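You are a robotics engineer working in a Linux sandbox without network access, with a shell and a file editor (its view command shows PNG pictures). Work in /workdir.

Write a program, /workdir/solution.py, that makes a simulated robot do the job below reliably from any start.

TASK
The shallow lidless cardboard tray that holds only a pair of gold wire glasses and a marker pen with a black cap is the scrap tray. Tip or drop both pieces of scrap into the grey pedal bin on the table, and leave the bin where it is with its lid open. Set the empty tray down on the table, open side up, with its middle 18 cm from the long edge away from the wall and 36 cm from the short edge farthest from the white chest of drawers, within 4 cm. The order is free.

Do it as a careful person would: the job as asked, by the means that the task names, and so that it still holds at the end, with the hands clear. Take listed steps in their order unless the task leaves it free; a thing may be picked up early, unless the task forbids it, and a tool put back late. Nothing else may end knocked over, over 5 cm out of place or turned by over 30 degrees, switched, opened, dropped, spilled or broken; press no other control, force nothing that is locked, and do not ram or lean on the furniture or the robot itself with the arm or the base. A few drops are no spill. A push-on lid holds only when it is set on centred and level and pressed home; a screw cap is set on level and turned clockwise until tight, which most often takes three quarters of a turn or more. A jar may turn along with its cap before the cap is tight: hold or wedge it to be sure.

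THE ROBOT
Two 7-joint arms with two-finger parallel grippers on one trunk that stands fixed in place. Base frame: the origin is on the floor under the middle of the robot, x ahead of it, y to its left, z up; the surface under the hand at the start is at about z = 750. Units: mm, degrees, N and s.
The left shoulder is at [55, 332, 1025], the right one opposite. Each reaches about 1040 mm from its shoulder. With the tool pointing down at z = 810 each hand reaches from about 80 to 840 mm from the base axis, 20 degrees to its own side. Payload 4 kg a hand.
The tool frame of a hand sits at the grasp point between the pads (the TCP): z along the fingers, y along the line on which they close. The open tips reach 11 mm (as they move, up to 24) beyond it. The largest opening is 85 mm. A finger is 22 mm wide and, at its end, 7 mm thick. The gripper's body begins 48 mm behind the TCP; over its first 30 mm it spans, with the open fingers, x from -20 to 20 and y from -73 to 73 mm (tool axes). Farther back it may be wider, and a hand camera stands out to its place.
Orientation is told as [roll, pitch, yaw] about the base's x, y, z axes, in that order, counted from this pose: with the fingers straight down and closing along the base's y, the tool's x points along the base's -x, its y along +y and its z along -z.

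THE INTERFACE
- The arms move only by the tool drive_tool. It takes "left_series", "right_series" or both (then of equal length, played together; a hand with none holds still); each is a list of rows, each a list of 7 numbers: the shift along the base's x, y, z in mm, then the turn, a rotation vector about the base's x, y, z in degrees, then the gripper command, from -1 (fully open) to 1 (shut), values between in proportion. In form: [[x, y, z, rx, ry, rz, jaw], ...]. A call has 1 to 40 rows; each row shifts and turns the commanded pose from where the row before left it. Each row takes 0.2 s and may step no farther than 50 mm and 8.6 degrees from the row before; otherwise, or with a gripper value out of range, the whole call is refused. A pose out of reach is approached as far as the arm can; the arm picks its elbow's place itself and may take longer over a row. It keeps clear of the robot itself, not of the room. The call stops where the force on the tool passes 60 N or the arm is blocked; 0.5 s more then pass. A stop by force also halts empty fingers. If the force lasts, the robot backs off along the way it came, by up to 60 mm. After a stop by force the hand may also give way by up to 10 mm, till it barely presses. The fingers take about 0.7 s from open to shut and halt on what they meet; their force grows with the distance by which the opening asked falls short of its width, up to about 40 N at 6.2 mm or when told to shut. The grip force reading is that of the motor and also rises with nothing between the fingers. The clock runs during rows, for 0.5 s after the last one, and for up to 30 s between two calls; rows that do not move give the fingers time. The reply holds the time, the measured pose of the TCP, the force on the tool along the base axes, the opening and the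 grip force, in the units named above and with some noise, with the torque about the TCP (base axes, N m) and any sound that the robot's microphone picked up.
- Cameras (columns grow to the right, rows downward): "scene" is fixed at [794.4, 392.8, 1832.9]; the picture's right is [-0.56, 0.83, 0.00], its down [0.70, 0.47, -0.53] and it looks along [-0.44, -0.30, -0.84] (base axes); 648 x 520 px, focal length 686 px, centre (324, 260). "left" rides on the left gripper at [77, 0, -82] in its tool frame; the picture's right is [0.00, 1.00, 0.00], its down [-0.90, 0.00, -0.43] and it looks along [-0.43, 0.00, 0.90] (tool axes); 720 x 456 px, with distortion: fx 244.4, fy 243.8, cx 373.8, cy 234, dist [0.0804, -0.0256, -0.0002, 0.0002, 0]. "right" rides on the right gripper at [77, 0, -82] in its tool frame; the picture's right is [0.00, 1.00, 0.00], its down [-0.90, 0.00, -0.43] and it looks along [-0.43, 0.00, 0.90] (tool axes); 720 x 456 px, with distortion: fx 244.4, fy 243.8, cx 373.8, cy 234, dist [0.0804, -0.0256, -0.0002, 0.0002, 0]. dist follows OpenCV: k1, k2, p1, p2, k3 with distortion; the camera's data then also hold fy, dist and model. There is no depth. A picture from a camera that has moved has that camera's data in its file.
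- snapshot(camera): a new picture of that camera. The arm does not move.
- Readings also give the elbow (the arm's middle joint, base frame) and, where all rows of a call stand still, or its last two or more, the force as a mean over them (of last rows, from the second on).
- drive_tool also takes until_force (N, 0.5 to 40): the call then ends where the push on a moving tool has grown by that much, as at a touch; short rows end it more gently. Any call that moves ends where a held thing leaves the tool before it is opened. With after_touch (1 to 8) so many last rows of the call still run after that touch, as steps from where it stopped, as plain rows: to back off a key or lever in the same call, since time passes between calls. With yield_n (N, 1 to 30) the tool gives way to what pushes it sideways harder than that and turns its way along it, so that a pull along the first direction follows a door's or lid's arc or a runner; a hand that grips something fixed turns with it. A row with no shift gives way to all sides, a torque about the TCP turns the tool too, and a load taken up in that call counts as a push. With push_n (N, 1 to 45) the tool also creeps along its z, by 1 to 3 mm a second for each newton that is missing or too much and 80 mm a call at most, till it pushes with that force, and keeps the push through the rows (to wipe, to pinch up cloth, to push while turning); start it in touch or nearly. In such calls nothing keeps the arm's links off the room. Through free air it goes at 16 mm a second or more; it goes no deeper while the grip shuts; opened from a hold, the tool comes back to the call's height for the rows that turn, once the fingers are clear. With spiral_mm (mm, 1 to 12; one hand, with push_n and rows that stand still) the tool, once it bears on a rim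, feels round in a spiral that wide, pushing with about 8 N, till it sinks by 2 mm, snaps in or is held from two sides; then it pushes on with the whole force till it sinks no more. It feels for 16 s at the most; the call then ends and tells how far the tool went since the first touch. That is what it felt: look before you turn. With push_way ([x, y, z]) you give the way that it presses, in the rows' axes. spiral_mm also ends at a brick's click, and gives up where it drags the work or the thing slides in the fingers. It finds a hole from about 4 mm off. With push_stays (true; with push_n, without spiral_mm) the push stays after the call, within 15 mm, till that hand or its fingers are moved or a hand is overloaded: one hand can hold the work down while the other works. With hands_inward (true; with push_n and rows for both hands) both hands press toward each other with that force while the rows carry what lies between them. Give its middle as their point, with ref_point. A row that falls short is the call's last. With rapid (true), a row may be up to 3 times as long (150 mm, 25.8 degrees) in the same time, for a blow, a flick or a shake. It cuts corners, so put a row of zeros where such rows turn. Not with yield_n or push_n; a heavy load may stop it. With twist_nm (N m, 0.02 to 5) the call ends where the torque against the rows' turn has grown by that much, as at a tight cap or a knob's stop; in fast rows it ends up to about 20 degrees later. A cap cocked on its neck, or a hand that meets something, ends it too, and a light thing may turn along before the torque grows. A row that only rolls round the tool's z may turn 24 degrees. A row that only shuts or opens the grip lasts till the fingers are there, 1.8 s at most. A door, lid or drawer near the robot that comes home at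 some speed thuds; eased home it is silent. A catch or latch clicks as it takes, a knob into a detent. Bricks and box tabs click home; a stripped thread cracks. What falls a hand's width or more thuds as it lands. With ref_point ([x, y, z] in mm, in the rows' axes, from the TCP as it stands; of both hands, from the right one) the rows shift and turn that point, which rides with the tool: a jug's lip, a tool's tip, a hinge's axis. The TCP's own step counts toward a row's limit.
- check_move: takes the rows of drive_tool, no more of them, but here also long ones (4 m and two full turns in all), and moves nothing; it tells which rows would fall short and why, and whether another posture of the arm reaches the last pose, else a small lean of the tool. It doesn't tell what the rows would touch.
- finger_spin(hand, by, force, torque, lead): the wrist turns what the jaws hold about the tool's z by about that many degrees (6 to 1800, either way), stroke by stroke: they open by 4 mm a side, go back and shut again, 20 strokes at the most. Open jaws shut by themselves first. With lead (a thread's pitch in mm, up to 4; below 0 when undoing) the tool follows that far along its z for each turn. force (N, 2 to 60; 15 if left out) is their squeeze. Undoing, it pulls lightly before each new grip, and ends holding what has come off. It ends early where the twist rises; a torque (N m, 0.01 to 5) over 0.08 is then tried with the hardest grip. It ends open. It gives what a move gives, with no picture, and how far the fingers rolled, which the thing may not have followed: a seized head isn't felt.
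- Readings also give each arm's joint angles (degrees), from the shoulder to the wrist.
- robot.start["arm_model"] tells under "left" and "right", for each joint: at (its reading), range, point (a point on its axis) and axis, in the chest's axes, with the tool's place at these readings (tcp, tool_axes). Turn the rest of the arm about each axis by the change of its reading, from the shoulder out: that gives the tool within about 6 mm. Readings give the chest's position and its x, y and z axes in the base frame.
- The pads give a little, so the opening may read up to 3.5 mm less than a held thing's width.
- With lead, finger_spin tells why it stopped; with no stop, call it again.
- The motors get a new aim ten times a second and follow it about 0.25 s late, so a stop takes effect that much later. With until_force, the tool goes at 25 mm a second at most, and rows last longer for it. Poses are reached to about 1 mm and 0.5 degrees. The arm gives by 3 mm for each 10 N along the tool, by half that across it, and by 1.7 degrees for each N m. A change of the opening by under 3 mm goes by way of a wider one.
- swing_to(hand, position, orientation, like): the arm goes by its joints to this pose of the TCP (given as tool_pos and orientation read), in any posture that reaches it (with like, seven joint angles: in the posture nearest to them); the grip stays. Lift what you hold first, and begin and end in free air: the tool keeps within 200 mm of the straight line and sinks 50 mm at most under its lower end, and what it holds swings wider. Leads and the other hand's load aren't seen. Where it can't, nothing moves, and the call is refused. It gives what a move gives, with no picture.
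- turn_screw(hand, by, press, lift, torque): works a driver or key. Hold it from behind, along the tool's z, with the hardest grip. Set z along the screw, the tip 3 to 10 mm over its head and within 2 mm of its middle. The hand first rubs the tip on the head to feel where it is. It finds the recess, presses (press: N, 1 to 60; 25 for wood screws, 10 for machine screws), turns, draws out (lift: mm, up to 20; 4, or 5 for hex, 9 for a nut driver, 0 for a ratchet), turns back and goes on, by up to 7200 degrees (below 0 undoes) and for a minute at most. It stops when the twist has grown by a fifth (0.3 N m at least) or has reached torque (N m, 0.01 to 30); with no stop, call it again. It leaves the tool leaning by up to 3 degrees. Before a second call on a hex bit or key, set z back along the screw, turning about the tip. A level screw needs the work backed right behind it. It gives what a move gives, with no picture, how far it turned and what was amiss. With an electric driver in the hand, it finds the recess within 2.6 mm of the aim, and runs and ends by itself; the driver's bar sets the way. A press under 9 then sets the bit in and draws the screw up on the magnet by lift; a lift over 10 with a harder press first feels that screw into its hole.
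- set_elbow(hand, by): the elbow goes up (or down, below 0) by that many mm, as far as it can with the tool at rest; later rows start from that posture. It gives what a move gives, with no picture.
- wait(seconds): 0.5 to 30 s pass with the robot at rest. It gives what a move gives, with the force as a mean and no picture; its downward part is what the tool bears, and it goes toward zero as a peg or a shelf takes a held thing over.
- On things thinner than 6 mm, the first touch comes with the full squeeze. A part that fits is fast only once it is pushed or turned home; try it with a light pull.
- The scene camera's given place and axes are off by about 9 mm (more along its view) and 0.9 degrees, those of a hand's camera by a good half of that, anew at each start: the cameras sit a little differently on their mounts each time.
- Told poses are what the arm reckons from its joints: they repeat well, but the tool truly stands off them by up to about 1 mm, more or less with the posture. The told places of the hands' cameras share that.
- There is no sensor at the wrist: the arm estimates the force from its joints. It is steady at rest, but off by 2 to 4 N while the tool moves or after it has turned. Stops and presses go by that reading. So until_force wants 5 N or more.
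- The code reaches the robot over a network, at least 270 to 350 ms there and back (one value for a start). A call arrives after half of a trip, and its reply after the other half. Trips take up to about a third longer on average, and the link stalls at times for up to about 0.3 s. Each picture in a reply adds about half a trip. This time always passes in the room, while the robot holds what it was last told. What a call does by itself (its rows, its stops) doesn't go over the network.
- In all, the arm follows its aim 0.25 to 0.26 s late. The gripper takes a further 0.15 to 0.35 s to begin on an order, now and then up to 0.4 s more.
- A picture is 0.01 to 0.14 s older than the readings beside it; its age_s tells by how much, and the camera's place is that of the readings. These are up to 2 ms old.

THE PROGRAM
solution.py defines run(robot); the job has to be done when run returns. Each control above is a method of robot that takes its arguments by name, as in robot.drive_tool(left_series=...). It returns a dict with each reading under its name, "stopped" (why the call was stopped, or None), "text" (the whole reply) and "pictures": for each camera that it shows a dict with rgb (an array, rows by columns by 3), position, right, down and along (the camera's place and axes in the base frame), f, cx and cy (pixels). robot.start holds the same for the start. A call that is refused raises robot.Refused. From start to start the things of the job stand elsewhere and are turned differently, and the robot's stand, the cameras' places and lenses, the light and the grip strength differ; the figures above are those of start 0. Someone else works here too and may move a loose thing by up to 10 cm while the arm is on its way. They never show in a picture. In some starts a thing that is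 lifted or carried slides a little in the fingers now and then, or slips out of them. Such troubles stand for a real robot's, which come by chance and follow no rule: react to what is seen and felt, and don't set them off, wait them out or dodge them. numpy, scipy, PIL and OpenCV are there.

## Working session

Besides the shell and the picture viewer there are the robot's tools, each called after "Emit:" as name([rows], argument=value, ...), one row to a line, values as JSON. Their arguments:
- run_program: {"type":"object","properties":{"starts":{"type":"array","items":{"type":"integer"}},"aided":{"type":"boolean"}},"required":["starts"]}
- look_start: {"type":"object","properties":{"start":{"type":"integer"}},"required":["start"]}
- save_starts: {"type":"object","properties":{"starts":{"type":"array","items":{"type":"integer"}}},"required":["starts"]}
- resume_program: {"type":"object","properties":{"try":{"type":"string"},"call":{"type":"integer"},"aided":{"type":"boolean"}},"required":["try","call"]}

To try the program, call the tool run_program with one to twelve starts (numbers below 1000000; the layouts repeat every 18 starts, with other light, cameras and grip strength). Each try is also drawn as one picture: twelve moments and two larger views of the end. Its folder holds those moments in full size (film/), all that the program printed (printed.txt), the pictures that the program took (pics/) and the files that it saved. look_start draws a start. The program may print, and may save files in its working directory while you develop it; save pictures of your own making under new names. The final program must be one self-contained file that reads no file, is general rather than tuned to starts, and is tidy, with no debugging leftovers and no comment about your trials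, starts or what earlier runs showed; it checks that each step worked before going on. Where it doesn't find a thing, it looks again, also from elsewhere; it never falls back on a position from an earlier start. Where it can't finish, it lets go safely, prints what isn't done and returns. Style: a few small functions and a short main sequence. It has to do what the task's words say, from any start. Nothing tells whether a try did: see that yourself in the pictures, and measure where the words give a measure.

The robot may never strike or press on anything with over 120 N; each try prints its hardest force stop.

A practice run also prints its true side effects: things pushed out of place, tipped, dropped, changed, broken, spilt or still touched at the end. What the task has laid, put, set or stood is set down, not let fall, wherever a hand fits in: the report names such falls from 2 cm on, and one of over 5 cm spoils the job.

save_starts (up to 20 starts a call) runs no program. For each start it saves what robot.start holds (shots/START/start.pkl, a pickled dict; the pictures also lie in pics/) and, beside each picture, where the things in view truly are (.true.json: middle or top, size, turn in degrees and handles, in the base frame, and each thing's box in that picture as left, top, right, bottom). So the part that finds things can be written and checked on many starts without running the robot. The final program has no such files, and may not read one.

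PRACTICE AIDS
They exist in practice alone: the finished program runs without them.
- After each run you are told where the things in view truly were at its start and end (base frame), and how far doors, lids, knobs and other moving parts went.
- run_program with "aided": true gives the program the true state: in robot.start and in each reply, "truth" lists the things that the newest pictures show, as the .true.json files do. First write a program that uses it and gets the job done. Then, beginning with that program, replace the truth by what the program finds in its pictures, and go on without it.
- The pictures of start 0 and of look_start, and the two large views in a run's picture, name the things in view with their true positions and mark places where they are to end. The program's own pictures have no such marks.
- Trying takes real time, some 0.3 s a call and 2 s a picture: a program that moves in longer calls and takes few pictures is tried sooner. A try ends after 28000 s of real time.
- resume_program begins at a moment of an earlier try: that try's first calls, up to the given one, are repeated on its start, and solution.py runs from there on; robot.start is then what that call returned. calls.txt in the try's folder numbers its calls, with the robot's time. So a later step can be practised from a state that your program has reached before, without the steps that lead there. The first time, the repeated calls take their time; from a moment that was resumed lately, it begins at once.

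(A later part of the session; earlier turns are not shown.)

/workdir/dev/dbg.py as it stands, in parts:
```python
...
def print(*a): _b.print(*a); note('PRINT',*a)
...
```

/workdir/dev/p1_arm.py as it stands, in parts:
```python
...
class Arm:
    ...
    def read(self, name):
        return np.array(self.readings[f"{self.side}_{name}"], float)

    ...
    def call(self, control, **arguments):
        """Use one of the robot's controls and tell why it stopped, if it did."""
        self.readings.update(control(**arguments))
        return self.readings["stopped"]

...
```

```bash
cd /workdir && cat dev/mk.sh && cat dev/p0_head.py dev/p1_arm.py dev/p2_plan.py
```

```text
cd /workdir; cat dev/p0_head.py dev/p1_arm.py dev/p2_plan.py dev/p3_vis.py dev/p3_find.py dev/p4_act.py "$@" > solution.py; python -m py_compile solution.py; wc -l solution.py
"""Drop the glasses and the marker from the scrap tray into the pedal bin, then set the tray down.

The right hand does the work; the left one steps aside and watches the bin.
Lengths are in mm and angles in degrees, in the base frame unless said otherwise.
"""
from contextlib import suppress
from dataclasses import dataclass, replace
from itertools import chain, product

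import cv2
import numpy as np
from scipy.spatial.distance import cdist
from scipy.spatial.transform import Rotation

TABLE_Z = 750.0
MAT = np.array([320.0, 1280.0])         # the dark mat along the table's edge away from the wall
GOAL = np.array([180.0, 360.0])         # the tray's middle, from that edge and from the short edge
TRAY_HALF = np.array([125.0, 83.0])
TRAY_TOP, TRAY_WALL, TRAY_FLOOR = TABLE_Z + 58, 4.0, TABLE_Z + 3
BIN_RADIUS, BIN_MOUTH, BIN_TOP = 125.0, 114.0, TABLE_Z + 345
LID_OUT, LID_Z = 141.0, TABLE_Z + 474   # the open lid's middle: off the bin's axis, and its height
LID_SIDES = np.arange(-180, 180, 3)
MOUTH_DOUBT = 0.28                      # a fit below this is not the bin's mouth
FULL_OPENING = 85.0
HAND_CAMERA = np.array([77.0, 0.0, -82.0])
HOVER = 75.0                            # how far from a grasp the hand takes its last look
UP = np.array([0.0, 0.0, 1.0])
FINGERS_DOWN = np.diag([-1.0, 1.0, -1.0])
RNG = np.random.default_rng(0)


class Trouble(Exception):
    """A step did not work out."""


@dataclass
class Place:
    """Where a thing stands on the table and which way it is turned."""
    xy: np.ndarray
    angle: float
    z: float = TABLE_Z      # the height at which its outline was seen
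    score: float = 0.0      # how well that outline fitted, up to 1

    def world(self, points):
        return np.asarray(points, float) @ turn("z", self.angle).T + [*self.xy, 0]

    def local(self, points):
        return (np.asarray(points, float) - [*self.xy, 0]) @ turn("z", self.angle)


def turn(order, angles):
    return Rotation.from_euler(order, angles, degrees=True).as_matrix()


def length(vectors):
    return np.sqrt(np.square(vectors).sum(-1))


def box_distance(offsets, half):
    """Signed distance from a box round the origin."""
    over = np.abs(offsets) - half
    return length(np.maximum(over, 0)) + np.minimum(over.max(-1), 0)


# ---------------------------------------------------------------- arms

JOINT_SPARE = 12                        # kept from the ends of each joint's range
HAND_BALLS = np.array([                 # x, y, z and radius in the tool's frame
    (0, 0, -250, 45), (0, 0, -195, 45), (0, 0, -140, 45), (0, 0, -85, 42),
    (0, -50, -60, 25), (0, 50, -60, 25), (0, -35, -25, 24), (0, 35, -25, 24),
    (0, -22, 8, 20), (0, 22, 8, 20), (-50, 0, -95, 30),
    (77, 0, -95, 24), (60, -28, -150, 28), (60, 28, -150, 28)], float)


class Arm:
    """One arm: its readings, its kinematics and the balls that stand for its body."""

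    def __init__(self, robot, readings, side):
        self.robot, self.readings, self.side = robot, readings, side
        model = {key: np.array(value, float) for key, value in robot.start["arm_model"][side].items()}
        chest, axes = np.array(readings["chest position"]), np.array(readings["chest axes"])
        self.zero, self.limits = model["at"], model["range"].T
        self.points, self.axes = chest + model["point"] @ axes, model["axis"] @ axes
        self.tcp, self.tool = chest + model["tcp"] @ axes, (model["tool_axes"] @ axes).T
        self.opening = FULL_OPENING
        self.load = np.zeros((0, 4))    # balls for what the hand holds
        self.refused = np.zeros((0, 7))  # postures that the robot would not go to

    def read(self, name):
        return np.array(self.readings[f"{self.side}_{name}"], float)

    def pose(self):
        return self.read("tool_pos"), turn("xyz", self.read("orientation")) @ FINGERS_DOWN

    def forward(self, joints):
        """For many postures: the tool's place and axes, and each joint's place and axis."""
        spin, shift = np.tile(np.eye(3), (len(joints), 1, 1)), np.zeros((len(joints), 3))
        points, axes = [], []
        for point, axis, angle in zip(self.points, self.axes, (joints - self.zero).T):
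            points.append(spin @ point + shift)
            axes.append(spin @ axis)
            spin = spin @ Rotation.from_rotvec(np.outer(angle, axis), degrees=True).as_matrix()
            shift = points[-1] - spin @ point
        return spin @ self.tcp + shift, spin @ self.tool, np.stack(points, 1), np.stack(axes, 1)

    def solve(self, places, tools, seeds=None):
        """Postures for many tool poses, and which of them are met."""
        joints = seeds
        if seeds is None:
            joints = np.tile(self.limits.mean(0), (len(places), 1)) + [0, 30, 0, 0, 0, 60, 0]
            joints += RNG.normal(size=joints.shape) * [25, 15, 25, 15, 25, 25, 90]
        for _ in range(30):
            place, tool, points, axes = self.forward(joints)
            twist = Rotation.from_matrix(tools @ tool.transpose(0, 2, 1)).as_rotvec()
            error = np.hstack([(places - place) / 300, twist])
            slope = np.dstack([np.cross(axes, place[:, None] - points) / 300, axes])
            step = slope @ np.linalg.solve(slope.transpose(0, 2, 1) @ slope + 0.003 * np.eye(6), error[..., None])
            step = np.degrees(step[..., 0])
            step /= np.maximum(1, np.abs(step).max(1, keepdims=True) / 25)
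            joints = np.clip(joints + step, self.limits[0] + JOINT_SPARE, self.limits[1] - JOINT_SPARE)
        return joints, length(error) < 0.004

    def balls(self, joints):
        """For many postures: the middles of the balls of arm, hand and load; and their radii."""
        place, tool, points, _ = self.forward(joints)
        upper = np.linspace(points[:, 1], points[:, 3], 5, axis=1)
        fore = np.linspace(points[:, 3], points[:, 5], 7, axis=1)[:, 1:]
        hand = np.vstack([HAND_BALLS, self.load])
        middles = np.hstack([upper, fore, place[:, None] + hand[:, :3] @ tool.transpose(0, 2, 1)])
        return middles, np.r_[55, 55, 55, 55, 62, 52, 46, 42, 42, 46, 52, hand[:, 3]]

    def call(self, control, **arguments):
        """Use one of the robot's controls and tell why it stopped, if it did."""
        self.readings.update(control(**arguments))
        return self.readings["stopped"]

    def slide(self, place, tool=None, step=20, **options):
        """Move the tool in a straight line."""
        here, now = self.pose()
        twist = Rotation.from_matrix((now if tool is None else tool) @ now.T).as_rotvec(degrees=True)
        count = int(np.clip(np.ceil(max(length(place - here) / step, length(twist) / 4)), 1, 40))
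        row = [*((place - here) / count), *(twist / count), 1 - 2 * self.opening / FULL_OPENING]
        return self.call(self.robot.drive_tool, **{f"{self.side}_series": [list(map(float, row))] * count}, **options)

    def grip(self, opening):
        """Open or shut the fingers and tell how far apart they end."""
        self.opening = opening
        self.slide(self.pose()[0])
        return float(self.read("gripper_width"))

    def swing(self, joints):
        """Go to a posture by the joints."""
        place, tool = (part[0] for part in self.forward(joints[None])[:2])
        angles = Rotation.from_matrix(tool @ FINGERS_DOWN).as_euler("xyz", degrees=True)
        return self.call(self.robot.swing_to, hand=self.side, position=place.tolist(),
                         orientation=angles.tolist(), like=joints.tolist())


# ---------------------------------------------------------------- ways through the room

class Room:
    """The robot and what it has found so far."""

    def __init__(self, robot):
        readings = dict(robot.start)
        self.robot = robot
        self.left, self.right = Arm(robot, readings, "left"), Arm(robot, readings, "right")
        self.table = self.tray = self.bin = None    # the table's corner; the bin's angle points to its lid
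        self.lid_seen = False
        self.watched = None                         # the bin's mouth as the left camera has it
        self.mount = np.zeros(3)                    # how the right camera sits off its told place


def bin_distance(place, points):
    """Distance from the bin's wall, its pedal and its upright lid with the tab on top."""
    local = place.local(points)
    x, y, z = np.moveaxis(local, -1, 0)
    wall = np.hypot(np.hypot(x, y) - (BIN_RADIUS + BIN_MOUTH) / 2, np.maximum(z - BIN_TOP + 6, 0)) - 6
    out = x - LID_OUT - 0.07 * (z - LID_Z)
    lid = np.hypot(out, np.maximum(np.hypot(y, z - LID_Z) - BIN_RADIUS + 12, 0)) - 16
    tab = length(np.stack([out, np.maximum(np.abs(y) - 30, 0), z - LID_Z - BIN_RADIUS - 10], -1)) - 14
    pedal = box_distance(local - [-150, 0, TABLE_Z], [30, 45, 48])
    return np.min([wall, lid, tab, pedal], 0)


def clearances(room, arm, joints):
    """For many postures: how far each ball of the arm stays from everything else, and where it is."""
    middles, radii = arm.balls(joints)
    other = room.left if arm is room.right else room.right
    others, sizes = other.balls(other.read("joint angles")[None])
    gaps = [(cdist(middles.reshape(-1, 3), others[0]) - sizes).min(1).reshape(middles.shape[:2]) - 15,
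            length(middles[..., :2] - [-40, 0]) - 70,                           # the robot's mast
            box_distance(middles - [-60, 0, 1600], [90, 150, 130]),             # its head
            middles[..., 2] - np.where(middles[..., 0] < 200, 900, TRAY_TOP)]   # its trunk, things on the table
    if room.lid_seen:
        gaps.append(bin_distance(room.bin, middles))
    elif room.bin:
        gaps.append(length(middles[..., :2] - room.bin.xy) - np.hypot(LID_OUT, BIN_RADIUS) - 30)
    return np.min(gaps, 0) - radii, middles


def rate_ways(room, arm, ways, steps=10):
    """The cost of each way (a row of postures), and each ball's least clearance along it."""
    joints = np.linspace(ways[:, :-1], ways[:, 1:], steps, axis=2, endpoint=False)
    joints = np.hstack([joints.reshape(len(ways), -1, 7), ways[:, -1:]])
    gaps, middles = clearances(room, arm, joints.reshape(-1, 7))
    gaps, middles = gaps.reshape(*joints.shape[:2], -1), middles.reshape(*joints.shape[:2], -1, 3)
    risk = 30 * (np.exp(-gaps / 12).sum(-1) + (length(joints[:, :, None] - arm.refused) < 15).sum(-1))
    if len(arm.load):                               # a load stays over the mat, where it could be picked up again
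        over = box_distance(room.table.local(middles[:, :, -3])[..., :2] - MAT / 2, MAT / 2 - 80)
        risk += np.clip(over / 20, 0, 6)
    stride = length(np.diff(middles, axis=1)).max(-1) + 2 * length(np.diff(joints, axis=1))
    return (stride * (1 + stride / 200 + risk[:, 1:])).sum(1) + 60 * risk[:, -1], gaps.min(1)


def vary(arm, ways, spread):
    """Shift the postures between the ends of ways by chance."""
    between = ways[..., 1:-1, :]
    between[:] = np.clip(RNG.normal(between, spread), arm.limits[0] + JOINT_SPARE, arm.limits[1] - JOINT_SPARE)
    return ways


def plan(room, arm, goals, prices):
    """Breed ways to the goal postures; give the best clear one and the number of its goal."""
    start = arm.read("joint angles")
    allowed = np.minimum(clearances(room, arm, start[None])[0][0] - 4, 10)
    for _ in range(3 if len(goals) else 0):
        ends = np.resize(RNG.permutation(len(goals)), 300)
        ways = np.linspace(start, goals[ends], 4, axis=1)
        ways[100:] = vary(arm, ways[100:], 20)
        costs = rate_ways(room, arm, ways)[0] + prices[ends]
        for spread, keep in zip(np.geomspace(15, 2, 24), np.geomspace(40, 4, 24).astype(int)):
            best = np.argsort(costs)[:keep]
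            ways, costs, ends = ways[best], costs[best], ends[best]
            young = vary(arm, np.repeat(ways[:, None], 80 // keep, 1), spread)
            rates = rate_ways(room, arm, young.reshape(-1, 4, 7))[0].reshape(keep, -1) + prices[ends, None]
            better = rates.min(1) < costs
            ways[better], costs[better] = young[better, rates[better].argmin(1)], rates[better].min(1)
        way, end = ways[costs.argmin()], ends[costs.argmin()]
        options = [(rate_ways(room, arm, part[None], 120 // (len(part) - 1)), part) for part in (way[::3], way)]
        for (_, gaps), part in sorted(options, key=lambda option: option[0][0][0] + 50 * len(option[1])):
            if (gaps[0] >= allowed).all():
                return part, end
    raise Trouble(f"the {arm.side} arm finds no clear way")


def travel(room, arm, goals, prices):
    """Swing to the best of some postures, in legs short enough to keep to the way. Tell which it was."""
    for _ in range(6):
        way, end = plan(room, arm, goals, prices)
        with suppress(room.robot.Refused):
            for start, stop in zip(way, way[1:]):
                for joints in np.linspace(start, stop, int(np.abs(stop - start)[:6].max() // 50) + 2)[1:]:
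                    if stopped := arm.swing(joints):
                        raise Trouble(stopped)
            return end
    raise Trouble(f"the robot refuses the {arm.side} arm's ways")


def reach(room, arm, places, tools, prices):
    """Bring the tool to the best of many poses."""
    joints, good = arm.solve(places, tools)
    good &= clearances(room, arm, joints)[0].min(1) > 12
    travel(room, arm, joints[good], prices[good])


def drop_poses(room, arm, count=40000):
    """Tool poses that hold the load in or just over the bin's mouth, and the price of each."""
    angles = RNG.uniform([-180, 0, -40], [180, 85, 40], (count, 3))  # no finger comes under the load
    tools = turn("ZYZ", angles) @ FINGERS_DOWN
    middles = room.bin.world(RNG.uniform([-45, -45, BIN_TOP - 10], [45, 45, BIN_TOP + 130], (count, 3)))
    places = middles - tools @ arm.load[:, :3].mean(0)
    near = length(places - 310 * tools[:, :, 2] - arm.points[1]) < 730
    places, tools = places[near], tools[near]
    balls = np.vstack([HAND_BALLS, arm.load])
    points = places[:, None] + balls[:, :3] @ tools.transpose(0, 2, 1)
    gap = (bin_distance(room.bin, points) - balls[:, 3]).min(1)
    load = room.bin.local(points[:, len(HAND_BALLS):])
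    inside = BIN_MOUTH - (length(load[..., :2]) + arm.load[:, 3]).max(1)
    prices = (20 * np.maximum(55 - inside, 0) + 30 * np.maximum(40 - gap, 0)
              + 5 * np.maximum(load[..., 2].min(1) - BIN_TOP, 0) + 400 * np.abs(tools[:, 2, 1]))
    best = [i for i in np.argsort(prices) if inside[i] > 20 and gap[i] > 15][:500]
    if not best:
        raise Trouble("the bin's mouth is out of reach")
    return places[best], tools[best], prices[best]
```

```bash
cd /workdir && cat dev/p3_vis.py dev/p3_find.py
```

```text
# ---------------------------------------------------------------- shapes in pictures

def camera_axes(picture):
    return np.array([picture["right"], picture["down"], picture["along"]])


def remount(picture, mount):
    """The picture with its camera shifted along its own axes."""
    return {**picture, "position": picture["position"] + mount @ camera_axes(picture)}


def reframe(picture, origin, axes):
    """The picture with its camera told in another frame."""
    turned = dict(zip(("right", "down", "along"), camera_axes(picture) @ axes))
    return {**picture, **turned, "position": (picture["position"] - origin) @ axes}


def project(picture, points):
    """The pixels at which points show; far outside the picture for points out of view."""
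    local = (points - picture["position"]) @ camera_axes(picture).T
    flat = local[..., :2] / np.maximum(local[..., 2:], 1e-3)
    radial = np.square(flat).sum(-1, keepdims=True)
    k1, k2 = picture.get("dist", (0, 0))[:2]
    pixels = flat * (1 + k1 * radial + k2 * radial ** 2) * [picture["f"], picture.get("fy", picture["f"])]
    return np.where(radial < 3.5, pixels + [picture["cx"], picture["cy"]], -1e4)


def sample(picture, image, points):
    """The values of an image at a grid of points in the room; NaN where they are out of view."""
    pixels = project(picture, points).astype(np.float32)
    return cv2.remap(image.astype(np.float32), pixels, None, cv2.INTER_LINEAR, borderValue=(np.nan,) * 4)


def tone(picture, colour):
    """A mix of the colour channels on a log scale, so that an edge counts the same in any light."""
    return np.log(cv2.GaussianBlur(picture["rgb"] @ np.array(colour, np.float32), (0, 0), 0.6) + 20)


def slopes(image, blur=1.0):
    """The gradient as complex numbers: real along the columns, imaginary along the rows."""
    rows, columns = np.gradient(cv2.GaussianBlur(image.astype(np.float32), (0, 0), blur), axis=(0, 1))
    return np.nan_to_num(columns + 1j * rows)


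def planes(field):
    return np.dstack([field.real, field.imag]).astype(np.float32)


def edges(image):
    """Where the image gets brighter, and which way: of length near 1 at any clear edge."""
    slope = slopes(image)
    return slope / np.hypot(np.abs(slope), 0.04)


def borders(image):
    """Where the colour changes either way, with twice the angle of the normal."""
    field = np.square(slopes(image)).sum(-1)
    return field / (np.abs(field) + 0.04 ** 2)


def ridges(image):
    """Thin bright lines, with twice the angle of the normal."""
    slope = slopes(image, 0.9)
    down, across = np.gradient(slope)
    bend = -(across + 1j * down)
    strength = np.maximum(np.abs(bend) - across.real - down.imag - np.abs(slope), 0)
    field = np.exp(1j * np.angle(bend)) * strength / np.hypot(strength, 0.025)
    field = cv2.GaussianBlur(planes(field), (0, 0), 1.0) @ [1, 1j]
    return field / np.hypot(np.abs(field), 0.25)


def grid(half, step):
    counts = np.ceil(np.broadcast_to(half, 2) / step)
    x, y = np.meshgrid(*(step * np.arange(-count, count + 1) for count in counts))
    return np.dstack([x, y, 0 * x])


def patch(points, grain, middle, half):
    return np.clip(0.5 - box_distance(points - middle, half) / grain, 0, 1)


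def disc(points, grain, middle, radius):
    return np.clip(0.5 - (length(points - middle) - radius) / grain, 0, 1)


@dataclass
class Shape:
    """How a flat outline looks."""
    paint: callable     # its brightness at points round its middle, drawn with a given grain
    radius: float
    feature: callable   # what shows of it in a picture
    colour: tuple       # the mix of red, green and blue in which it stands out
    grain: tuple        # mm a pixel, for the search and for the last fit


RED, GREY, RGB = (1, 0, 0), (0.3, 0.5, 0.2), np.eye(3)
CORNER_SHAPE = Shape(lambda p, g: -patch(p, g, 1000, 1000), 300, edges, RED, (6, 3))
TRAY_SHAPE = Shape(lambda p, g: patch(p, g, 0, TRAY_HALF) - 0.6 * patch(p, g, 0, TRAY_HALF - TRAY_WALL),
                   160, edges, GREY, (3, 1))
MOUTH_SHAPE = Shape(lambda p, g: disc(p, 14, 0, 118), 140, borders, RGB, (4, 3))
LID_SHAPE = Shape(lambda p, g: disc(p, g, 0, BIN_RADIUS), 140, borders, RGB, (5, 5))
GLASSES_SHAPE = Shape(lambda p, g: disc(np.abs(p), g, (33.5, 0), 24.3), 66, ridges, GREY, (1.3, 1))
MARKER_SHAPE = Shape(lambda p, g: patch(p, g, (-21, 0), (48.5, 9.5)) - patch(p, g, (48, 0), (21, 8.5)),
                     76, edges, GREY, (2, 1))


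def match(picture, shape, around, half, grain, heights=(0,), angles=(0,)):
    """Lay a shape over the picture as seen from above, within `half` of a place, at heights and
    angles counted from it. Give the best fit."""
    stencil = grid(shape.radius, grain)
    rim = len(stencil) // 2
    points = around.world(grid(np.add(half, rim * grain), grain))
    image = tone(picture, shape.colour)
    fields = {z: planes(shape.feature(sample(picture, image, points + z * UP))) for z in np.add(around.z, heights)}
    fits = []
    for angle in angles:
        ideal = slopes(shape.paint((stencil @ turn("z", angle))[..., :2], grain))
        if shape.feature is not edges:
            ideal *= np.exp(1j * np.angle(ideal))
        ideal = planes(ideal / np.abs(ideal).sum())
        for z, field in fields.items():
            _, score, _, (column, row) = cv2.minMaxLoc(cv2.matchTemplate(field, ideal, cv2.TM_CCORR))
            fits.append(Place(points[row + rim, column + rim, :2], around.angle + angle, z, score))
    return max(fits, key=lambda fit: fit.score)


def locate(picture, shape, around, half, heights=(0,), angles=(0,)):
    """Search for a shape, then fit it in ever finer steps."""
    place = match(picture, shape, around, half, shape.grain[0], heights, angles)
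    for share, grain in zip((0.5, 0.25, 0.125), np.geomspace(*shape.grain, 3)):
        finer = [share * (v[1] - v[0]) * np.arange(-2, 3) if len(v) > 1 else [0] for v in (heights, angles)]
        place = match(picture, shape, place, 5 * grain, grain, *finer)
    return place


# ---------------------------------------------------------------- finding things

@dataclass
class Piece:
    """A piece of scrap; its x runs along it."""
    name: str
    shape: Shape
    heights: range      # at which its outline may show, over what it lies on
    doubt: float        # a fit below this is not the piece
    length: float
    width: float
    height: float
    spots: tuple        # where along it the fingers may take it


PIECES = (Piece("pair of glasses", GLASSES_SHAPE, range(1, 37, 7), 0.28, 137, 49, 20, (-34, 34)),
          Piece("marker pen", MARKER_SHAPE, range(12, 13), 0.45, 137, 18, 9, (-5, -20, -35, 10)))


def shoot(room, camera):
    picture = room.robot.snapshot(camera=camera)["pictures"][camera]
    return remount(picture, room.mount) if camera == "right" else picture


def look(room, arm, target, distance, sides, tilts, headings=(-180, 180)):
    """Take a picture of a point from within ranges of side, tilt from the vertical and heading of the hand."""
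    side, tilt, heading = (RNG.uniform(*span, 400) for span in (sides, tilts, headings))
    views = turn("ZYZ", np.c_[side, tilt, heading - side])
    tools = views @ turn("y", 11) @ FINGERS_DOWN    # keeps the fingers below the point in the picture
    reach(room, arm, target + distance * views[:, :, 2] - tools @ HAND_CAMERA, tools, 60 * tilt)
    if arm.opening < FULL_OPENING and not len(arm.load):
        arm.grip(FULL_OPENING)
    return shoot(room, arm.side)


def views_down(room, spots, distance, heading=-90):
    """Pictures from above one spot after another, leaving out those that the right hand doesn't get to."""
    for spot in spots:
        with suppress(Trouble):
            yield look(room, room.right, np.r_[spot[:2], TABLE_Z], distance, (-180, 180), (0, 25),
                       (heading - 10, heading + 10))


def first_fit(name, fits, doubt):
    for fit in fits:
        if fit.score > doubt:
            return fit
    raise Trouble(f"the {name} is not to be seen")


def mat_spots(room, near):
    """Spots all along the mat, the nearest first."""
    spots = room.table.world([(MAT[0] / 2, y, 0) for y in range(150, 1100, 200)])[:, :2]
    return spots[np.argsort(length(spots - near))]


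def mat_middle(room, z):
    return Place(room.table.world([*MAT / 2, 0])[:2], room.table.angle, z)


def find_table(room, pictures, spots):
    """Find the corner at the robot's right, where the edge it faces meets the one far from the drawers."""
    ahead = Place(np.array([450.0, -550.0]), 0)
    pictures = chain(pictures, views_down(room, chain(spots, product((400, 550), (-400, -600))), 430))
    fits = (locate(picture, CORNER_SHAPE, ahead, 350, angles=range(-30, 31, 3)) for picture in pictures)
    room.table = first_fit("table's corner", fits, 0.65)


def find_tray(room, pictures):
    """Find the tray on the mat, in these pictures or from elsewhere."""
    pictures = chain(pictures, views_down(room, mat_spots(room, room.right.pose()[0][:2]), 400))
    fits = (locate(picture, TRAY_SHAPE, mat_middle(room, TRAY_TOP), MAT / 2, angles=range(-90, 90, 3))
            for picture in pictures)
    room.tray = first_fit("tray", fits, 0.45)


def view_tray(room):
    """Find the tray anew and give a picture from straight above it."""
    for _ in range(3):
        before = room.tray.xy
        pictures = list(views_down(room, [before], 280, room.tray.angle - 90))
        find_tray(room, pictures)
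        if pictures and length(room.tray.xy - before) < 30:
            return pictures[0]
    raise Trouble("the hand gets no view into the tray")


def calibrate(room):
    """Learn how the right camera sits on its mount: views of the tray with the hand turned must agree."""
    system, seen = [], []
    for heading in (-40, -160, -90):
        for picture in views_down(room, [room.tray.xy], 320, heading):
            tray = locate(picture, TRAY_SHAPE, room.tray, 60, range(-24, 25, 6), range(-4, 5, 2))
            system += list(np.c_[-camera_axes(picture).T, np.eye(3)[:, :2]])
            seen += [*tray.xy, tray.z - TRAY_TOP]
    if len(seen) < 6:
        raise Trouble("the hand gets no view into the tray")
    values = np.linalg.lstsq(system, seen, rcond=None)[0]
    if np.abs(system @ values - seen).max() > 4:
        raise Trouble("the views of the tray do not agree")
    room.mount, room.tray.xy = room.mount + values[:3], values[3:]


def hidden(room, picture, points):
    """Which points an arm hides from a picture's camera."""
    rays = points - picture["position"]
    far = length(rays)[..., None]
    covered = False
    for arm in (room.left, room.right):
        middles, radii = arm.balls(arm.read("joint angles")[None])
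        middles = middles[0] - picture["position"]
        along = rays @ middles.T / far
        crossed = length(middles) ** 2 - along ** 2 < (radii + 10) ** 2
        covered |= (crossed & (along > 60) & (along < far + 30)).any(-1)
    return covered


def lid_votes(room, picture, mouth):
    """For each side of the bin: how well a lid standing there shows, by its grey and by its outline."""
    def colours(points):
        points = np.array([Place(mouth.xy, side).world(points) for side in LID_SIDES])
        return np.where(hidden(room, picture, points)[..., None], np.nan, sample(picture, tone(picture, RGB), points))

    def outline(side):
        upright = reframe(picture, Place(mouth.xy, side).world(middle), turn("z", side) @ lean)
        return match(upright, LID_SHAPE, Place(np.zeros(2), 0, 0), 10, 5).score

    facing = turn("z", LID_SIDES)[:, :2, 0] @ (picture["position"][:2] - mouth.xy) > 1.5 * BIN_RADIUS
    wall = colours([(BIN_RADIUS, 0, BIN_TOP - down) for down in range(40, 280, 20)])[facing].reshape(-1, 3)
    if np.isfinite(wall[:, 0]).sum() < 30:
        return np.zeros(len(LID_SIDES))
    middle, lean, face = [LID_OUT + 5, 0, LID_Z], turn("y", 94), grid(150, 10).reshape(-1, 3)
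    unlike = colours(middle + face @ lean.T) - np.nanmedian(wall, 0)
    grey = np.nan_to_num(np.exp(-np.square(unlike.std(-1) / 0.04)) * (unlike.mean(-1) > -0.6), nan=0.5)
    on, off = (grey[:, np.abs(length(face) - radius) < band].mean(1) for radius, band in ((96, 26), (142, 8)))
    return on * (1 + np.array([outline(side) for side in LID_SIDES])) - 0.3 * off


def find_bin(room, pictures):
    """Find roughly where the bin stands: the place of its mouth that suits all the pictures best."""
    ahead = Place(np.array([550.0, 0.0]), 0, BIN_TOP)
    guesses = [locate(picture, MOUTH_SHAPE, ahead, (300, 600)) for picture in pictures]
    for guess in guesses:
        guess.score = length([locate(picture, MOUTH_SHAPE, guess, 30).score for picture in pictures])
    room.bin = max(guesses, key=lambda guess: guess.score)


def survey_bin(room):
    """Find the bin's mouth and the side of its lid; then the left hand steps aside and watches it."""
    votes, mouths = [], []

    def count(picture):
        mouth = locate(picture, MOUTH_SHAPE, room.bin, 50)
        votes.append(lid_votes(room, picture, mouth if mouth.score > MOUTH_DOUBT else room.bin))
        room.bin.angle = LID_SIDES[sum(votes).argmax()]
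        return mouth

    count(shoot(room, "scene"))
    for sides in ((-115, -95), (-150, -125), (-85, -60)):
        with suppress(Trouble):
            mouths.append(count(look(room, room.right, np.r_[room.bin.xy, BIN_TOP + 55], 480, sides, (50, 70))))
            rivals = np.cos(np.radians(LID_SIDES - room.bin.angle)) < 0.9
            if mouths[-1].score > MOUTH_DOUBT and sum(votes).max() > sum(votes)[rivals].max() + 0.25:
                break
    room.bin.xy = first_fit("bin", sorted(mouths, key=lambda mouth: -mouth.score), MOUTH_DOUBT).xy
    room.lid_seen = True
    room.watched = count(look(room, room.left, np.r_[room.bin.xy, BIN_TOP + 55], 500, (105, 135), (52, 70)))
    count(shoot(room, "right"))
    count(shoot(room, "scene"))


def check_bin(room, camera):
    """Look whether the bin is still where it was, and survey it anew if not."""
    picture, before = shoot(room, camera), room.watched if camera == "left" else room.bin
    there, best = (locate(picture, MOUTH_SHAPE, before, half) for half in (0, 130))
    if best.score > max(there.score + 0.1, MOUTH_DOUBT):
        room.bin.xy = room.bin.xy + best.xy - before.xy
        survey_bin(room)
        raise Trouble("the bin has been moved")


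def survey(room):
    """Find the bin, the table and the tray."""
    pictures = [shoot(room, camera) for camera in ("right", "left", "scene")]
    if not room.lid_seen:
        find_bin(room, pictures)
    find_table(room, pictures[:1], [])
    find_tray(room, pictures[:1])
    calibrate(room)
    survey_bin(room)


def find_piece(room, piece):
    """Look for a piece in the tray, then along the mat from where the hand is."""
    spots = mat_spots(room, room.right.pose()[0][:2])
    picture = view_tray(room)
    areas = chain([(picture, replace(room.tray, z=TRAY_FLOOR), TRAY_HALF)],
                  ((view, Place(spot, room.table.angle), MAT[0] / 2) for spot in spots
                   for view in views_down(room, [spot], 280)))
    fits = (locate(view, piece.shape, around, half, piece.heights, range(0, 360, 6)) for view, around, half in areas)
    return first_fit(piece.name, fits, piece.doubt)
```

```bash
cd /workdir && cat dev/p4_act.py dev/dbg.py dev/log.sh; bash dev/log.sh 009_start20; bash dev/log.sh 009_start33
```

```text
# ---------------------------------------------------------------- handling

def tip_reach(opening):
    """How far the fingertips stand beyond the TCP."""
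    return np.sqrt(57.5 ** 2 - (opening / 2 - 5.7) ** 2) - 33


def finger_outline(opening):
    """Points on the outer edges of the fingers and their links, in the tool's frame."""
    depth = np.arange(0.0, 90, 3)
    wide = opening / 2 + np.interp(depth, [0, 20, 43, 51, 90], [8, 10, 22, 31, 45])
    thick = np.interp(depth, [0, 30, 50, 70], [11, 11, 14, 20])
    edge = np.stack([thick, wide, tip_reach(opening) - depth], 1)
    return np.vstack([edge * [x, y, 1] for x in (-1, 1) for y in (-1, 1)])


def grasp_pose(room, piece, place, grasp):
    """The tool pose of a grasp (spot along the piece, flip, pitch, lean), and its gap to the tray's walls."""
    spot, flip, pitch, lean = grasp
    inside = box_distance(room.tray.local(place.world([spot, 0, 0]))[:2], TRAY_HALF) < 0
    floor = TRAY_FLOOR if inside else TABLE_Z
    tool = turn("z", place.angle) @ turn("XYZ", [lean, pitch, flip]) @ FINGERS_DOWN
    points = finger_outline(piece.width + PLAY) @ tool.T
    lowest = min(points[:, 2].min(), (finger_outline(piece.width) @ tool.T)[:, 2].min())
    tcp = place.world([spot, 0, floor + piece.height]) + tool[:, 2] * (1 - piece.height - lowest) / tool[2, 2]
    local = room.tray.local(tcp + points)
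    aside = box_distance(local[:, :2], TRAY_HALF)
    gap = np.maximum(-aside - TRAY_WALL if inside else aside, local[:, 2] - TRAY_TOP).min()
    return tcp, tool, gap


def hover(room, piece, place):
    """Bring the hand over the best grasp that it reaches, and tell which that is."""
    arm = room.right
    grasps = np.array(list(product(piece.spots, (0, 180), (0, -15, 15), range(-24, 25, 4))), float)
    tcps, tools, gaps = map(np.array, zip(*(grasp_pose(room, piece, place, grasp) for grasp in grasps)))
    prices = 600 * np.maximum(3 - gaps, 0) + np.abs(grasps) @ [15, 0, 60, 60]
    best = np.tile(np.argsort(prices)[:40], 6)
    low, good = arm.solve(tcps[best], tools[best])
    high, fine = arm.solve(tcps[best] - HOVER * tools[best, :, 2], tools[best], low)
    middles, radii = arm.balls(low)
    good &= fine & ((bin_distance(room.bin, middles) - radii).min(1) > 5)
    return grasps[best[good][travel(room, arm, high[good], prices[best[good]])]]


def close_in(arm, tcp, tool):
    """Lower the open fingers to a pose; a touch well before it means that they have landed on something."""
    arm.slide(tcp - HOVER * tool[:, 2], tool)
    arm.slide(tcp, tool, step=5, until_force=10)
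    if length(arm.pose()[0] - tcp) > 7:
        raise Trouble("the fingers met something on the way down")


def draw_clear(room, piece, place, grasp):
    """Draw a piece from the wall with leaning fingers and set them upright round it. Tell where it is then."""
    arm, lean = room.right, grasp[3]
    arm.grip(piece.width - 3)
    shift = turn("z", place.angle) @ [0, -np.sign(lean) * (10 + abs(lean)), 0]
    arm.slide(arm.pose()[0] + 3 * UP)
    arm.slide(arm.pose()[0] + shift, step=6)
    arm.grip(piece.width + PLAY)
    place = replace(place, xy=place.xy + shift[:2])
    tcp, tool, _ = grasp_pose(room, piece, place, grasp * [1, 1, 1, 0])
    arm.slide(tcp + 3 * UP, tool, step=3)
    arm.slide(tcp, tool, until_force=10)
    return place


def pick(room, piece, place):
    """Take a piece between the fingers and lift it."""
    arm = room.right
    grasp = hover(room, piece, place)
    arm.grip(piece.width + PLAY)
    seen = locate(shoot(room, "right"), piece.shape, replace(place, z=TRAY_FLOOR), 20, piece.heights, range(-12, 13, 6))
    place = first_fit(piece.name, [seen], 0.7 * place.score)
    close_in(arm, *grasp_pose(room, piece, place, grasp)[:2])
    if grasp[3]:
        place = draw_clear(room, piece, place, grasp)
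    arm.grip(0)
    check_hold(arm, piece)
    tcp, tool = arm.pose()
    ends = np.linspace(-1, 1, 5) * (piece.length - piece.width) / 2
    spine = place.world([(x, 0, TRAY_FLOOR + piece.height) for x in ends])
    arm.load = np.c_[(spine - tcp) @ tool, np.full(5, piece.width / 2 + 3)]
    arm.slide(tcp + 100 * UP, step=12)
    check_hold(arm, piece)


def holds(arm):
    return arm.opening == 0 and arm.read("gripper_width") > 5


def check_hold(arm, piece):
    if not holds(arm):
        raise Trouble(f"the {piece.name} is not in the fingers")


def over_mouth(room):
    tcp, tool = room.right.pose()
    middle = room.bin.local(tcp + tool @ room.right.load[:, :3].mean(0))
    return length(middle[:2]) < 0.7 * BIN_MOUTH


def drop(room, piece):
    """Carry the held piece to the bin's mouth, let it go and listen for it to land."""
    arm = room.right
    check_bin(room, "left")
    try:
        reach(room, arm, *drop_poses(room, arm))
    except Trouble:
        if holds(arm) or not over_mouth(room):
            raise
    else:
        check_hold(arm, piece)
        check_bin(room, "right")
        arm.grip(min(piece.width + 35, FULL_OPENING))
        if "thud" not in arm.readings["text"]:
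            arm.grip(FULL_OPENING)
    arm.load = arm.load[:0]


def discard(room, piece):
    """Get a piece into the bin and see that it is gone from the tray."""
    if not holds(room.right):
        check_bin(room, "left")
        pick(room, piece, find_piece(room, piece))
    drop(room, piece)


def carry_tray(room, shift):
    """Pinch a long wall, carry the tray just over the table and set it down."""
    arm = room.right
    tcp = room.tray.world([0, TRAY_WALL / 2 - TRAY_HALF[1], TRAY_TOP - 12])
    tools = turn("z", room.tray.angle + np.tile([0, 180], 30)) @ FINGERS_DOWN
    reach(room, arm, tcp - HOVER * tools[:, :, 2], tools, np.zeros(len(tools)))
    arm.grip(40)
    close_in(arm, tcp, arm.pose()[1])
    if arm.grip(0) < 0.6:
        raise Trouble("the fingers missed the tray's wall")
    stopped = arm.slide(tcp + 12 * UP, step=4) or arm.slide(tcp + 12 * UP + shift, step=12)
    arm.slide(np.r_[arm.pose()[0][:2], tcp[2]], step=2, until_force=6)
    arm.grip(40)
    back_off(room)
    if stopped:
        raise Trouble(stopped)


def place_tray(room):
    """Move the tray until it is seen to stand at the goal."""
    find_table(room, [], [room.table.world([80, 150, 0])])
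    for _ in range(3):
        view_tray(room)
        shift = room.table.world([*GOAL, 0]) - [*room.tray.xy, 0]
        if length(shift) < 15:
            return
        carry_tray(room, shift)
    raise Trouble("the tray is not yet seen in its place")


def back_off(room):
    """Raise the right hand over the things on the table; it keeps a piece that it holds."""
    arm = room.right
    if not holds(arm):
        arm.load = arm.load[:0]
        if arm.opening < 20:
            arm.grip(20)
    here, tool = arm.pose()
    if here[2] < TRAY_TOP + 60:
        arm.slide(here + tool[:, 2] * (TRAY_TOP + 60 - here[2]) / tool[2, 2], step=10)


def put_back(room):
    """Lay a piece that is still in the fingers down in the tray."""
    arm = room.right
    tools = turn("z", room.tray.angle + np.tile([0, 180], 30)) @ FINGERS_DOWN
    tcp = room.tray.world([0, 0, TRAY_FLOOR + tip_reach(20)])
    reach(room, arm, tcp - 130 * tools[:, :, 2], tools, np.zeros(len(tools)))
    arm.slide(tcp, step=5, until_force=6)
    arm.grip(min(arm.read("gripper_width") + PLAY, FULL_OPENING))
    back_off(room)


# ---------------------------------------------------------------- the job

def persist(room, step, *arguments, tries=4):
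    """Try a step until it works, and tell whether it did."""
    for _ in range(tries):
        try:
            step(room, *arguments)
            return True
        except (Trouble, room.robot.Refused) as trouble:
            print(f"{step.__name__}: {trouble}")
            back_off(room)
    if holds(room.right) and step is not put_back:
        persist(room, put_back)
    return False


def run(robot):
    room = Room(robot)
    if not persist(room, survey):
        print("Not done: nothing was moved, for the table, the tray and the bin were not all found.")
        return
    pieces = PIECES
    for _ in range(2):      # one piece may lie in the other's way
        pieces = [piece for piece in pieces if not persist(room, discard, piece)]
    for piece in pieces:
        print(f"Not done: the {piece.name} is not known to be in the bin.")
    if not persist(room, place_tray):
        print("Not done: the tray is not in its place.")


# ---- development logging
import pickle as _pk, time as _tm, builtins as _b
np.set_printoptions(precision=0,suppress=True,linewidth=250)
_LOG=open('log.txt','w'); _T={}; _N=[0]; _ROOM=[]
def note(*a): _b.print(*a,file=_LOG,flush=True)
def print(*a): _b.print(*a); note('PRINT',*a)
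def _upd(r):
    t=r.get('truth')
    if t: _T.update({x['name']:x for x in (t['things'] if isinstance(t,dict) else t)})
def _tr(): return ' '.join(f"{k}{np.array([*_T[n]['centre'],_T[n]['yaw'],_T[n]['tilt']])}" for k,n in zip('GMT',('gold wire glasses','marker pen','left stock box')) if n in _T)
_call=Arm.call; _last=['']
def _c(self,control,**k):
    try: r=_call(self,control,**k)
    except self.robot.Refused as e: note('REFUSED',self.side,e,self.read('joint angles'),np.array(k.get('like',0)),np.array(k.get('position',0))); raise
    _upd(self.readings); t=_tr()
    note(' sw' if 'like' in k else ' dr',self.side[0],round(self.readings['t']),self.read('tool_pos'),self.read('orientation'),'F',self.read('force'),'w',float(self.read('gripper_width')),
         (f'DQ{d:.0f}' if (d:=np.abs(self.read('joint angles')-k['like']).max())>9 else '') if 'like' in k else '',('STOP '+r[:70]) if r else '',*[l for l in self.readings['text'].split('\n') if 'heard' in l],t if t!=_last[0] else '')
    _last[0]=t
    return r
Arm.call=_c
_shoot=shoot
def shoot(room,camera):
    p=_shoot(room,camera); _N[0]+=1
    if _N[0]==1: _upd(room.robot.start); _pk.dump(dict(room.robot.start),open('start.pkl','wb'))
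    _pk.dump({**{k:v for k,v in room.right.readings.items() if k not in('pictures','truth','arm_model')},'pic':p,'truth':list(_T.values()),'tray':room.tray and vars(room.tray)},open(f'snap{_N[0]:02d}_{camera}.pkl','wb'))
    note(' snap',_N[0],camera); return p
def _pl(p): return f'{p.xy} {p.angle:.1f} z{p.z:.0f} s{p.score:.2f}' if p else 'None'
_ff=first_fit
def first_fit(name,fits,doubt):
    def g():
        for f in fits: note('FIT',name,_pl(f)); yield f
    return _ff(name,g(),doubt)
def _after(name,f):
    o=globals()[name]
    def w(room,*a):
        r=o(room,*a); note(name.upper(),f(room,r,*a)); return r
    w.__name__=name; globals()[name]=w
_after('calibrate',lambda room,r:f'{room.mount} {room.tray.xy}')
_after('find_bin',lambda room,r,p:_pl(room.bin))
_after('survey_bin',lambda room,r:_pl(room.bin)+' watched '+_pl(room.watched))
_after('lid_votes',lambda room,r,p,m:f'{LID_SIDES[r.argmax()]} {r.max():.2f}/{r[np.cos(np.radians(LID_SIDES-LID_SIDES[r.argmax()]))<0.9].max():.2f} {_pl(m)}')
_after('hover',lambda room,r,pc,pl:f'{r} gap {grasp_pose(room,pc,pl,r)[2]:.1f}')
sed -E 's/([0-9])\.([] ])/\1\2/g; s/ +/ /g; s/\[ /[/g; s/ \]/]/g; s/-0([] ])/0\1/g' /workdir/runs/$1/log.txt
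 snap 1 right
 snap 2 left
 snap 3 scene
FIND_BIN [626 212] 0.0 z1095 s0.83
FIT table's corner [483 -297] 0.0 z750 s0.54
 sw r 6 [381 -386 1120] [3 2 -49] F [-1 0 3] w 85.2 
 sw r 9 [390 -460 1084] [0 11 -100] F [1 -4 2] w 85.2 
 snap 4 right
FIT table's corner [563 -825] 17.2 z750 s0.40
 sw r 14 [408 -660 1085] [0 11 -81] F [0 -4 1] w 85.2 
 snap 5 right
FIT table's corner [492 -694] 0.4 z750 s0.91
FIT tray [671 -153] 0.4 z808 s0.34
 sw r 20 [621 -612 1051] [4 13 -94] F [0 -4 3] w 85.2 
 snap 6 right
FIT tray [637 -685] -1.9 z808 s0.10
 sw r 24 [651 -407 1054] [0 12 -87] F [-1 -3 1] w 85.2 
 snap 7 right
FIT tray [678 -150] 0.4 z808 s0.31
 sw r 29 [647 -202 1055] [0 11 -91] F [0 -3 3] w 85.2 
 snap 8 right
FIT tray [678 -147] 0.4 z808 s0.63
 sw r 34 [708 -205 973] [5 11 -44] F [1 -2 1] w 85.2 
 snap 9 right
 sw r 41 [684 -189 981] [1 8 -100] F [0 -3 2] w 85.2 
 sw r 46 [624 -178 974] [-1 12 -155] F [1 -4 3] w 85.2 
 snap 10 right
 sw r 52 [669 -205 974] [0 11 -98] F [0 -4 2] w 85.2 
 snap 11 right
CALIBRATE [1 4 -5] [682 -150]
 snap 12 scene
LID_VOTES 99 1.33/0.57 [626 212] 0.0 z1095 s0.81
 sw r 58 [644 -152 1145] [-1 37 -101] F [0 -2 1] w 85.2 
 sw r 60 [580 -120 1349] [7 61 -90] F [0 -3 4] w 85.2 
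 snap 13 right
LID_VOTES -180 0.00/0.00 [608 225] 99.0 z1095 s0.84
FIT bin [608 225] 99.0 z1095 s0.84
 sw l 66 [228 229 1152] [-29 -26 -76] F [-3 -2 3] w 85.2 
 sw l 69 [335 400 1268] [35 -21 -130] F [-4 -3 3] w 85.2 
 sw l 77 [405 530 1333] [-22 64 100] F [-1 -4 -1] w 85.2 DQ38 
 snap 14 left
LID_VOTES -180 0.00/0.00 [610 233] 99.0 z1095 s0.31
 snap 15 right
LID_VOTES -180 0.00/0.00 [608 224] 99.0 z1095 s0.84
 snap 16 scene
LID_VOTES 99 1.34/0.57 [626 212] 99.0 z1095 s0.80
SURVEY_BIN [608 225] 99.0 z1095 s0.83 watched [610 233] 99.0 z1095 s0.31
 snap 17 left
 sw r 84 [683 -210 935] [0 11 -90] F [1 -4 1] w 85.2 
 snap 18 right
FIT tray [681 -150] 0.4 z808 s0.88
FIT pair of glasses [618 -152] 91.1 z768 s0.48
 snap 1 right
 snap 2 left
 snap 3 scene
FIND_BIN [466 300] 0.0 z1095 s0.71
FIT table's corner [348 -550] -0.4 z750 s0.86
FIT tray [533 -2] 0.0 z808 s0.65
 sw r 7 [375 -197 1139] [7 0 -23] F [-1 1 0] w 85.1 
 sw r 9 [492 -144 1050] [1 6 -43] F [-1 0 1] w 85.1 
 sw r 11 [574 -48 974] [0 12 -47] F [0 0 0] w 85.1 
 snap 4 right
 sw r 16 [591 -60 981] [2 14 -100] F [-1 1 0] w 85.1 
 sw r 18 [518 -103 1000] [3 11 -122] F [1 0 1] w 85.1 
 sw r 22 [475 -44 972] [-3 14 -155] F [0 -1 2] w 85.1 
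 snap 5 right
 sw r 28 [529 -61 974] [0 10 -95] F [1 0 1] w 85.1 
 snap 6 right
CALIBRATE [2 -1 -2] [531 -2]
 snap 7 scene
LID_VOTES -75 1.22/0.92 [466 300] 0.0 z1095 s0.59
 sw r 35 [371 -12 1364] [-47 39 -168] F [-1 0 2] w 85.1 
 snap 8 right
LID_VOTES -78 1.17/0.72 [466 300] -75.0 z1095 s0.71
 sw r 41 [299 15 1357] [51 37 -54] F [1 0 3] w 85.1 
 snap 9 right
LID_VOTES -84 0.83/0.69 [479 298] -78.0 z1095 s0.41
FIT bin [479 298] -78.0 z1095 s0.41
 sw l 46 [445 427 1344] [-38 -9 40] F [2 0 1] w 85.1 
 sw l 48 [348 534 1309] [-45 36 75] F [1 -2 1] w 85.1 
 sw l 51 [215 583 1280] [39 69 174] F [-1 -1 -2] w 85.1 DQ21 
 snap 10 left
LID_VOTES -75 0.44/0.24 [483 303] -78.0 z1095 s0.80
 snap 11 right
LID_VOTES -84 0.82/0.74 [478 301] -78.0 z1095 s0.54
 snap 12 scene
LID_VOTES -75 1.14/0.90 [467 297] -78.0 z1095 s0.59
SURVEY_BIN [479 298] -78.0 z1095 s0.71 watched [483 303] -78.0 z1095 s0.80
 snap 13 left
 sw r 59 [460 0 1170] [20 30 -81] F [0 0 2] w 85.1 
 sw r 61 [530 -62 934] [-2 11 -96] F [1 0 1] w 85.1 
 snap 14 right
FIT tray [532 -1] 0.0 z808 s0.87
FIT pair of glasses [469 -2] 90.8 z772 s0.50
```

```bash
cd /workdir && python - <<'E'
s=open('dev/p0_head.py').read()
s=s.replace("FULL_OPENING = 85.0\n","FULL_OPENING = 85.0\nPLAY = 16.0                             # how much wider than a piece the fingers come down round it\n")
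open('dev/p0_head.py','w').write(s)
s=open('dev/p1_arm.py').read()
s=s.replace("""        return self.call(self.robot.swing_to, hand=self.side, position=place.tolist(),
                         orientation=angles.tolist(), like=joints.tolist())
""","""        try:
            return self.call(self.robot.swing_to, hand=self.side, position=place.tolist(),
                             orientation=angles.tolist(), like=joints.tolist())
        except self.robot.Refused:
            self.refused = np.vstack([self.refused, joints])
            raise
""")
open('dev/p1_arm.py','w').write(s)
E
cat > dev/undef.py <<'E'
import ast,builtins,symtable,sys
src=open('/workdir/solution.py').read()
top=symtable.symtable(src,'s','exec')
names={s.get_name() for s in top.get_symbols() if s.is_assigned() or s.is_imported() or s.is_namespace()}
used=set()
def walk(t):
    for s in t.get_symbols():
        if s.is_referenced() and (s.is_global() or t is top):
            used.add(s.get_name())
            if s.get_name() not in names and not hasattr(builtins,s.get_name()): print('UNDEFINED',s.get_name(),'in',t.get_name())
        if t is not top and t.get_type()=='function' and s.is_local() and not s.is_referenced() and not any(s.get_name() in c.get_identifiers() for c in t.get_children()) and s.get_name() not in('_','.0'): print('unused local',s.get_name(),'in',t.get_name())
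    for c in t.get_children(): walk(c)
walk(top)
print('unused globals',names-used)
print('long lines',[i+1 for i,l in enumerate(src.split('# ---- development')[0].split('\n')) if len(l)>120])
E
bash dev/mk.sh && python dev/undef.py; bash dev/mk.sh dev/dbg.py
```

```text
840 solution.py
unused local g in lambda
unused local image in match
unused local share in locate
unused local outline in lid_votes
unused local ahead in find_bin
unused local edge in finger_outline
unused globals {'run'}
long lines []
884 solution.py
```

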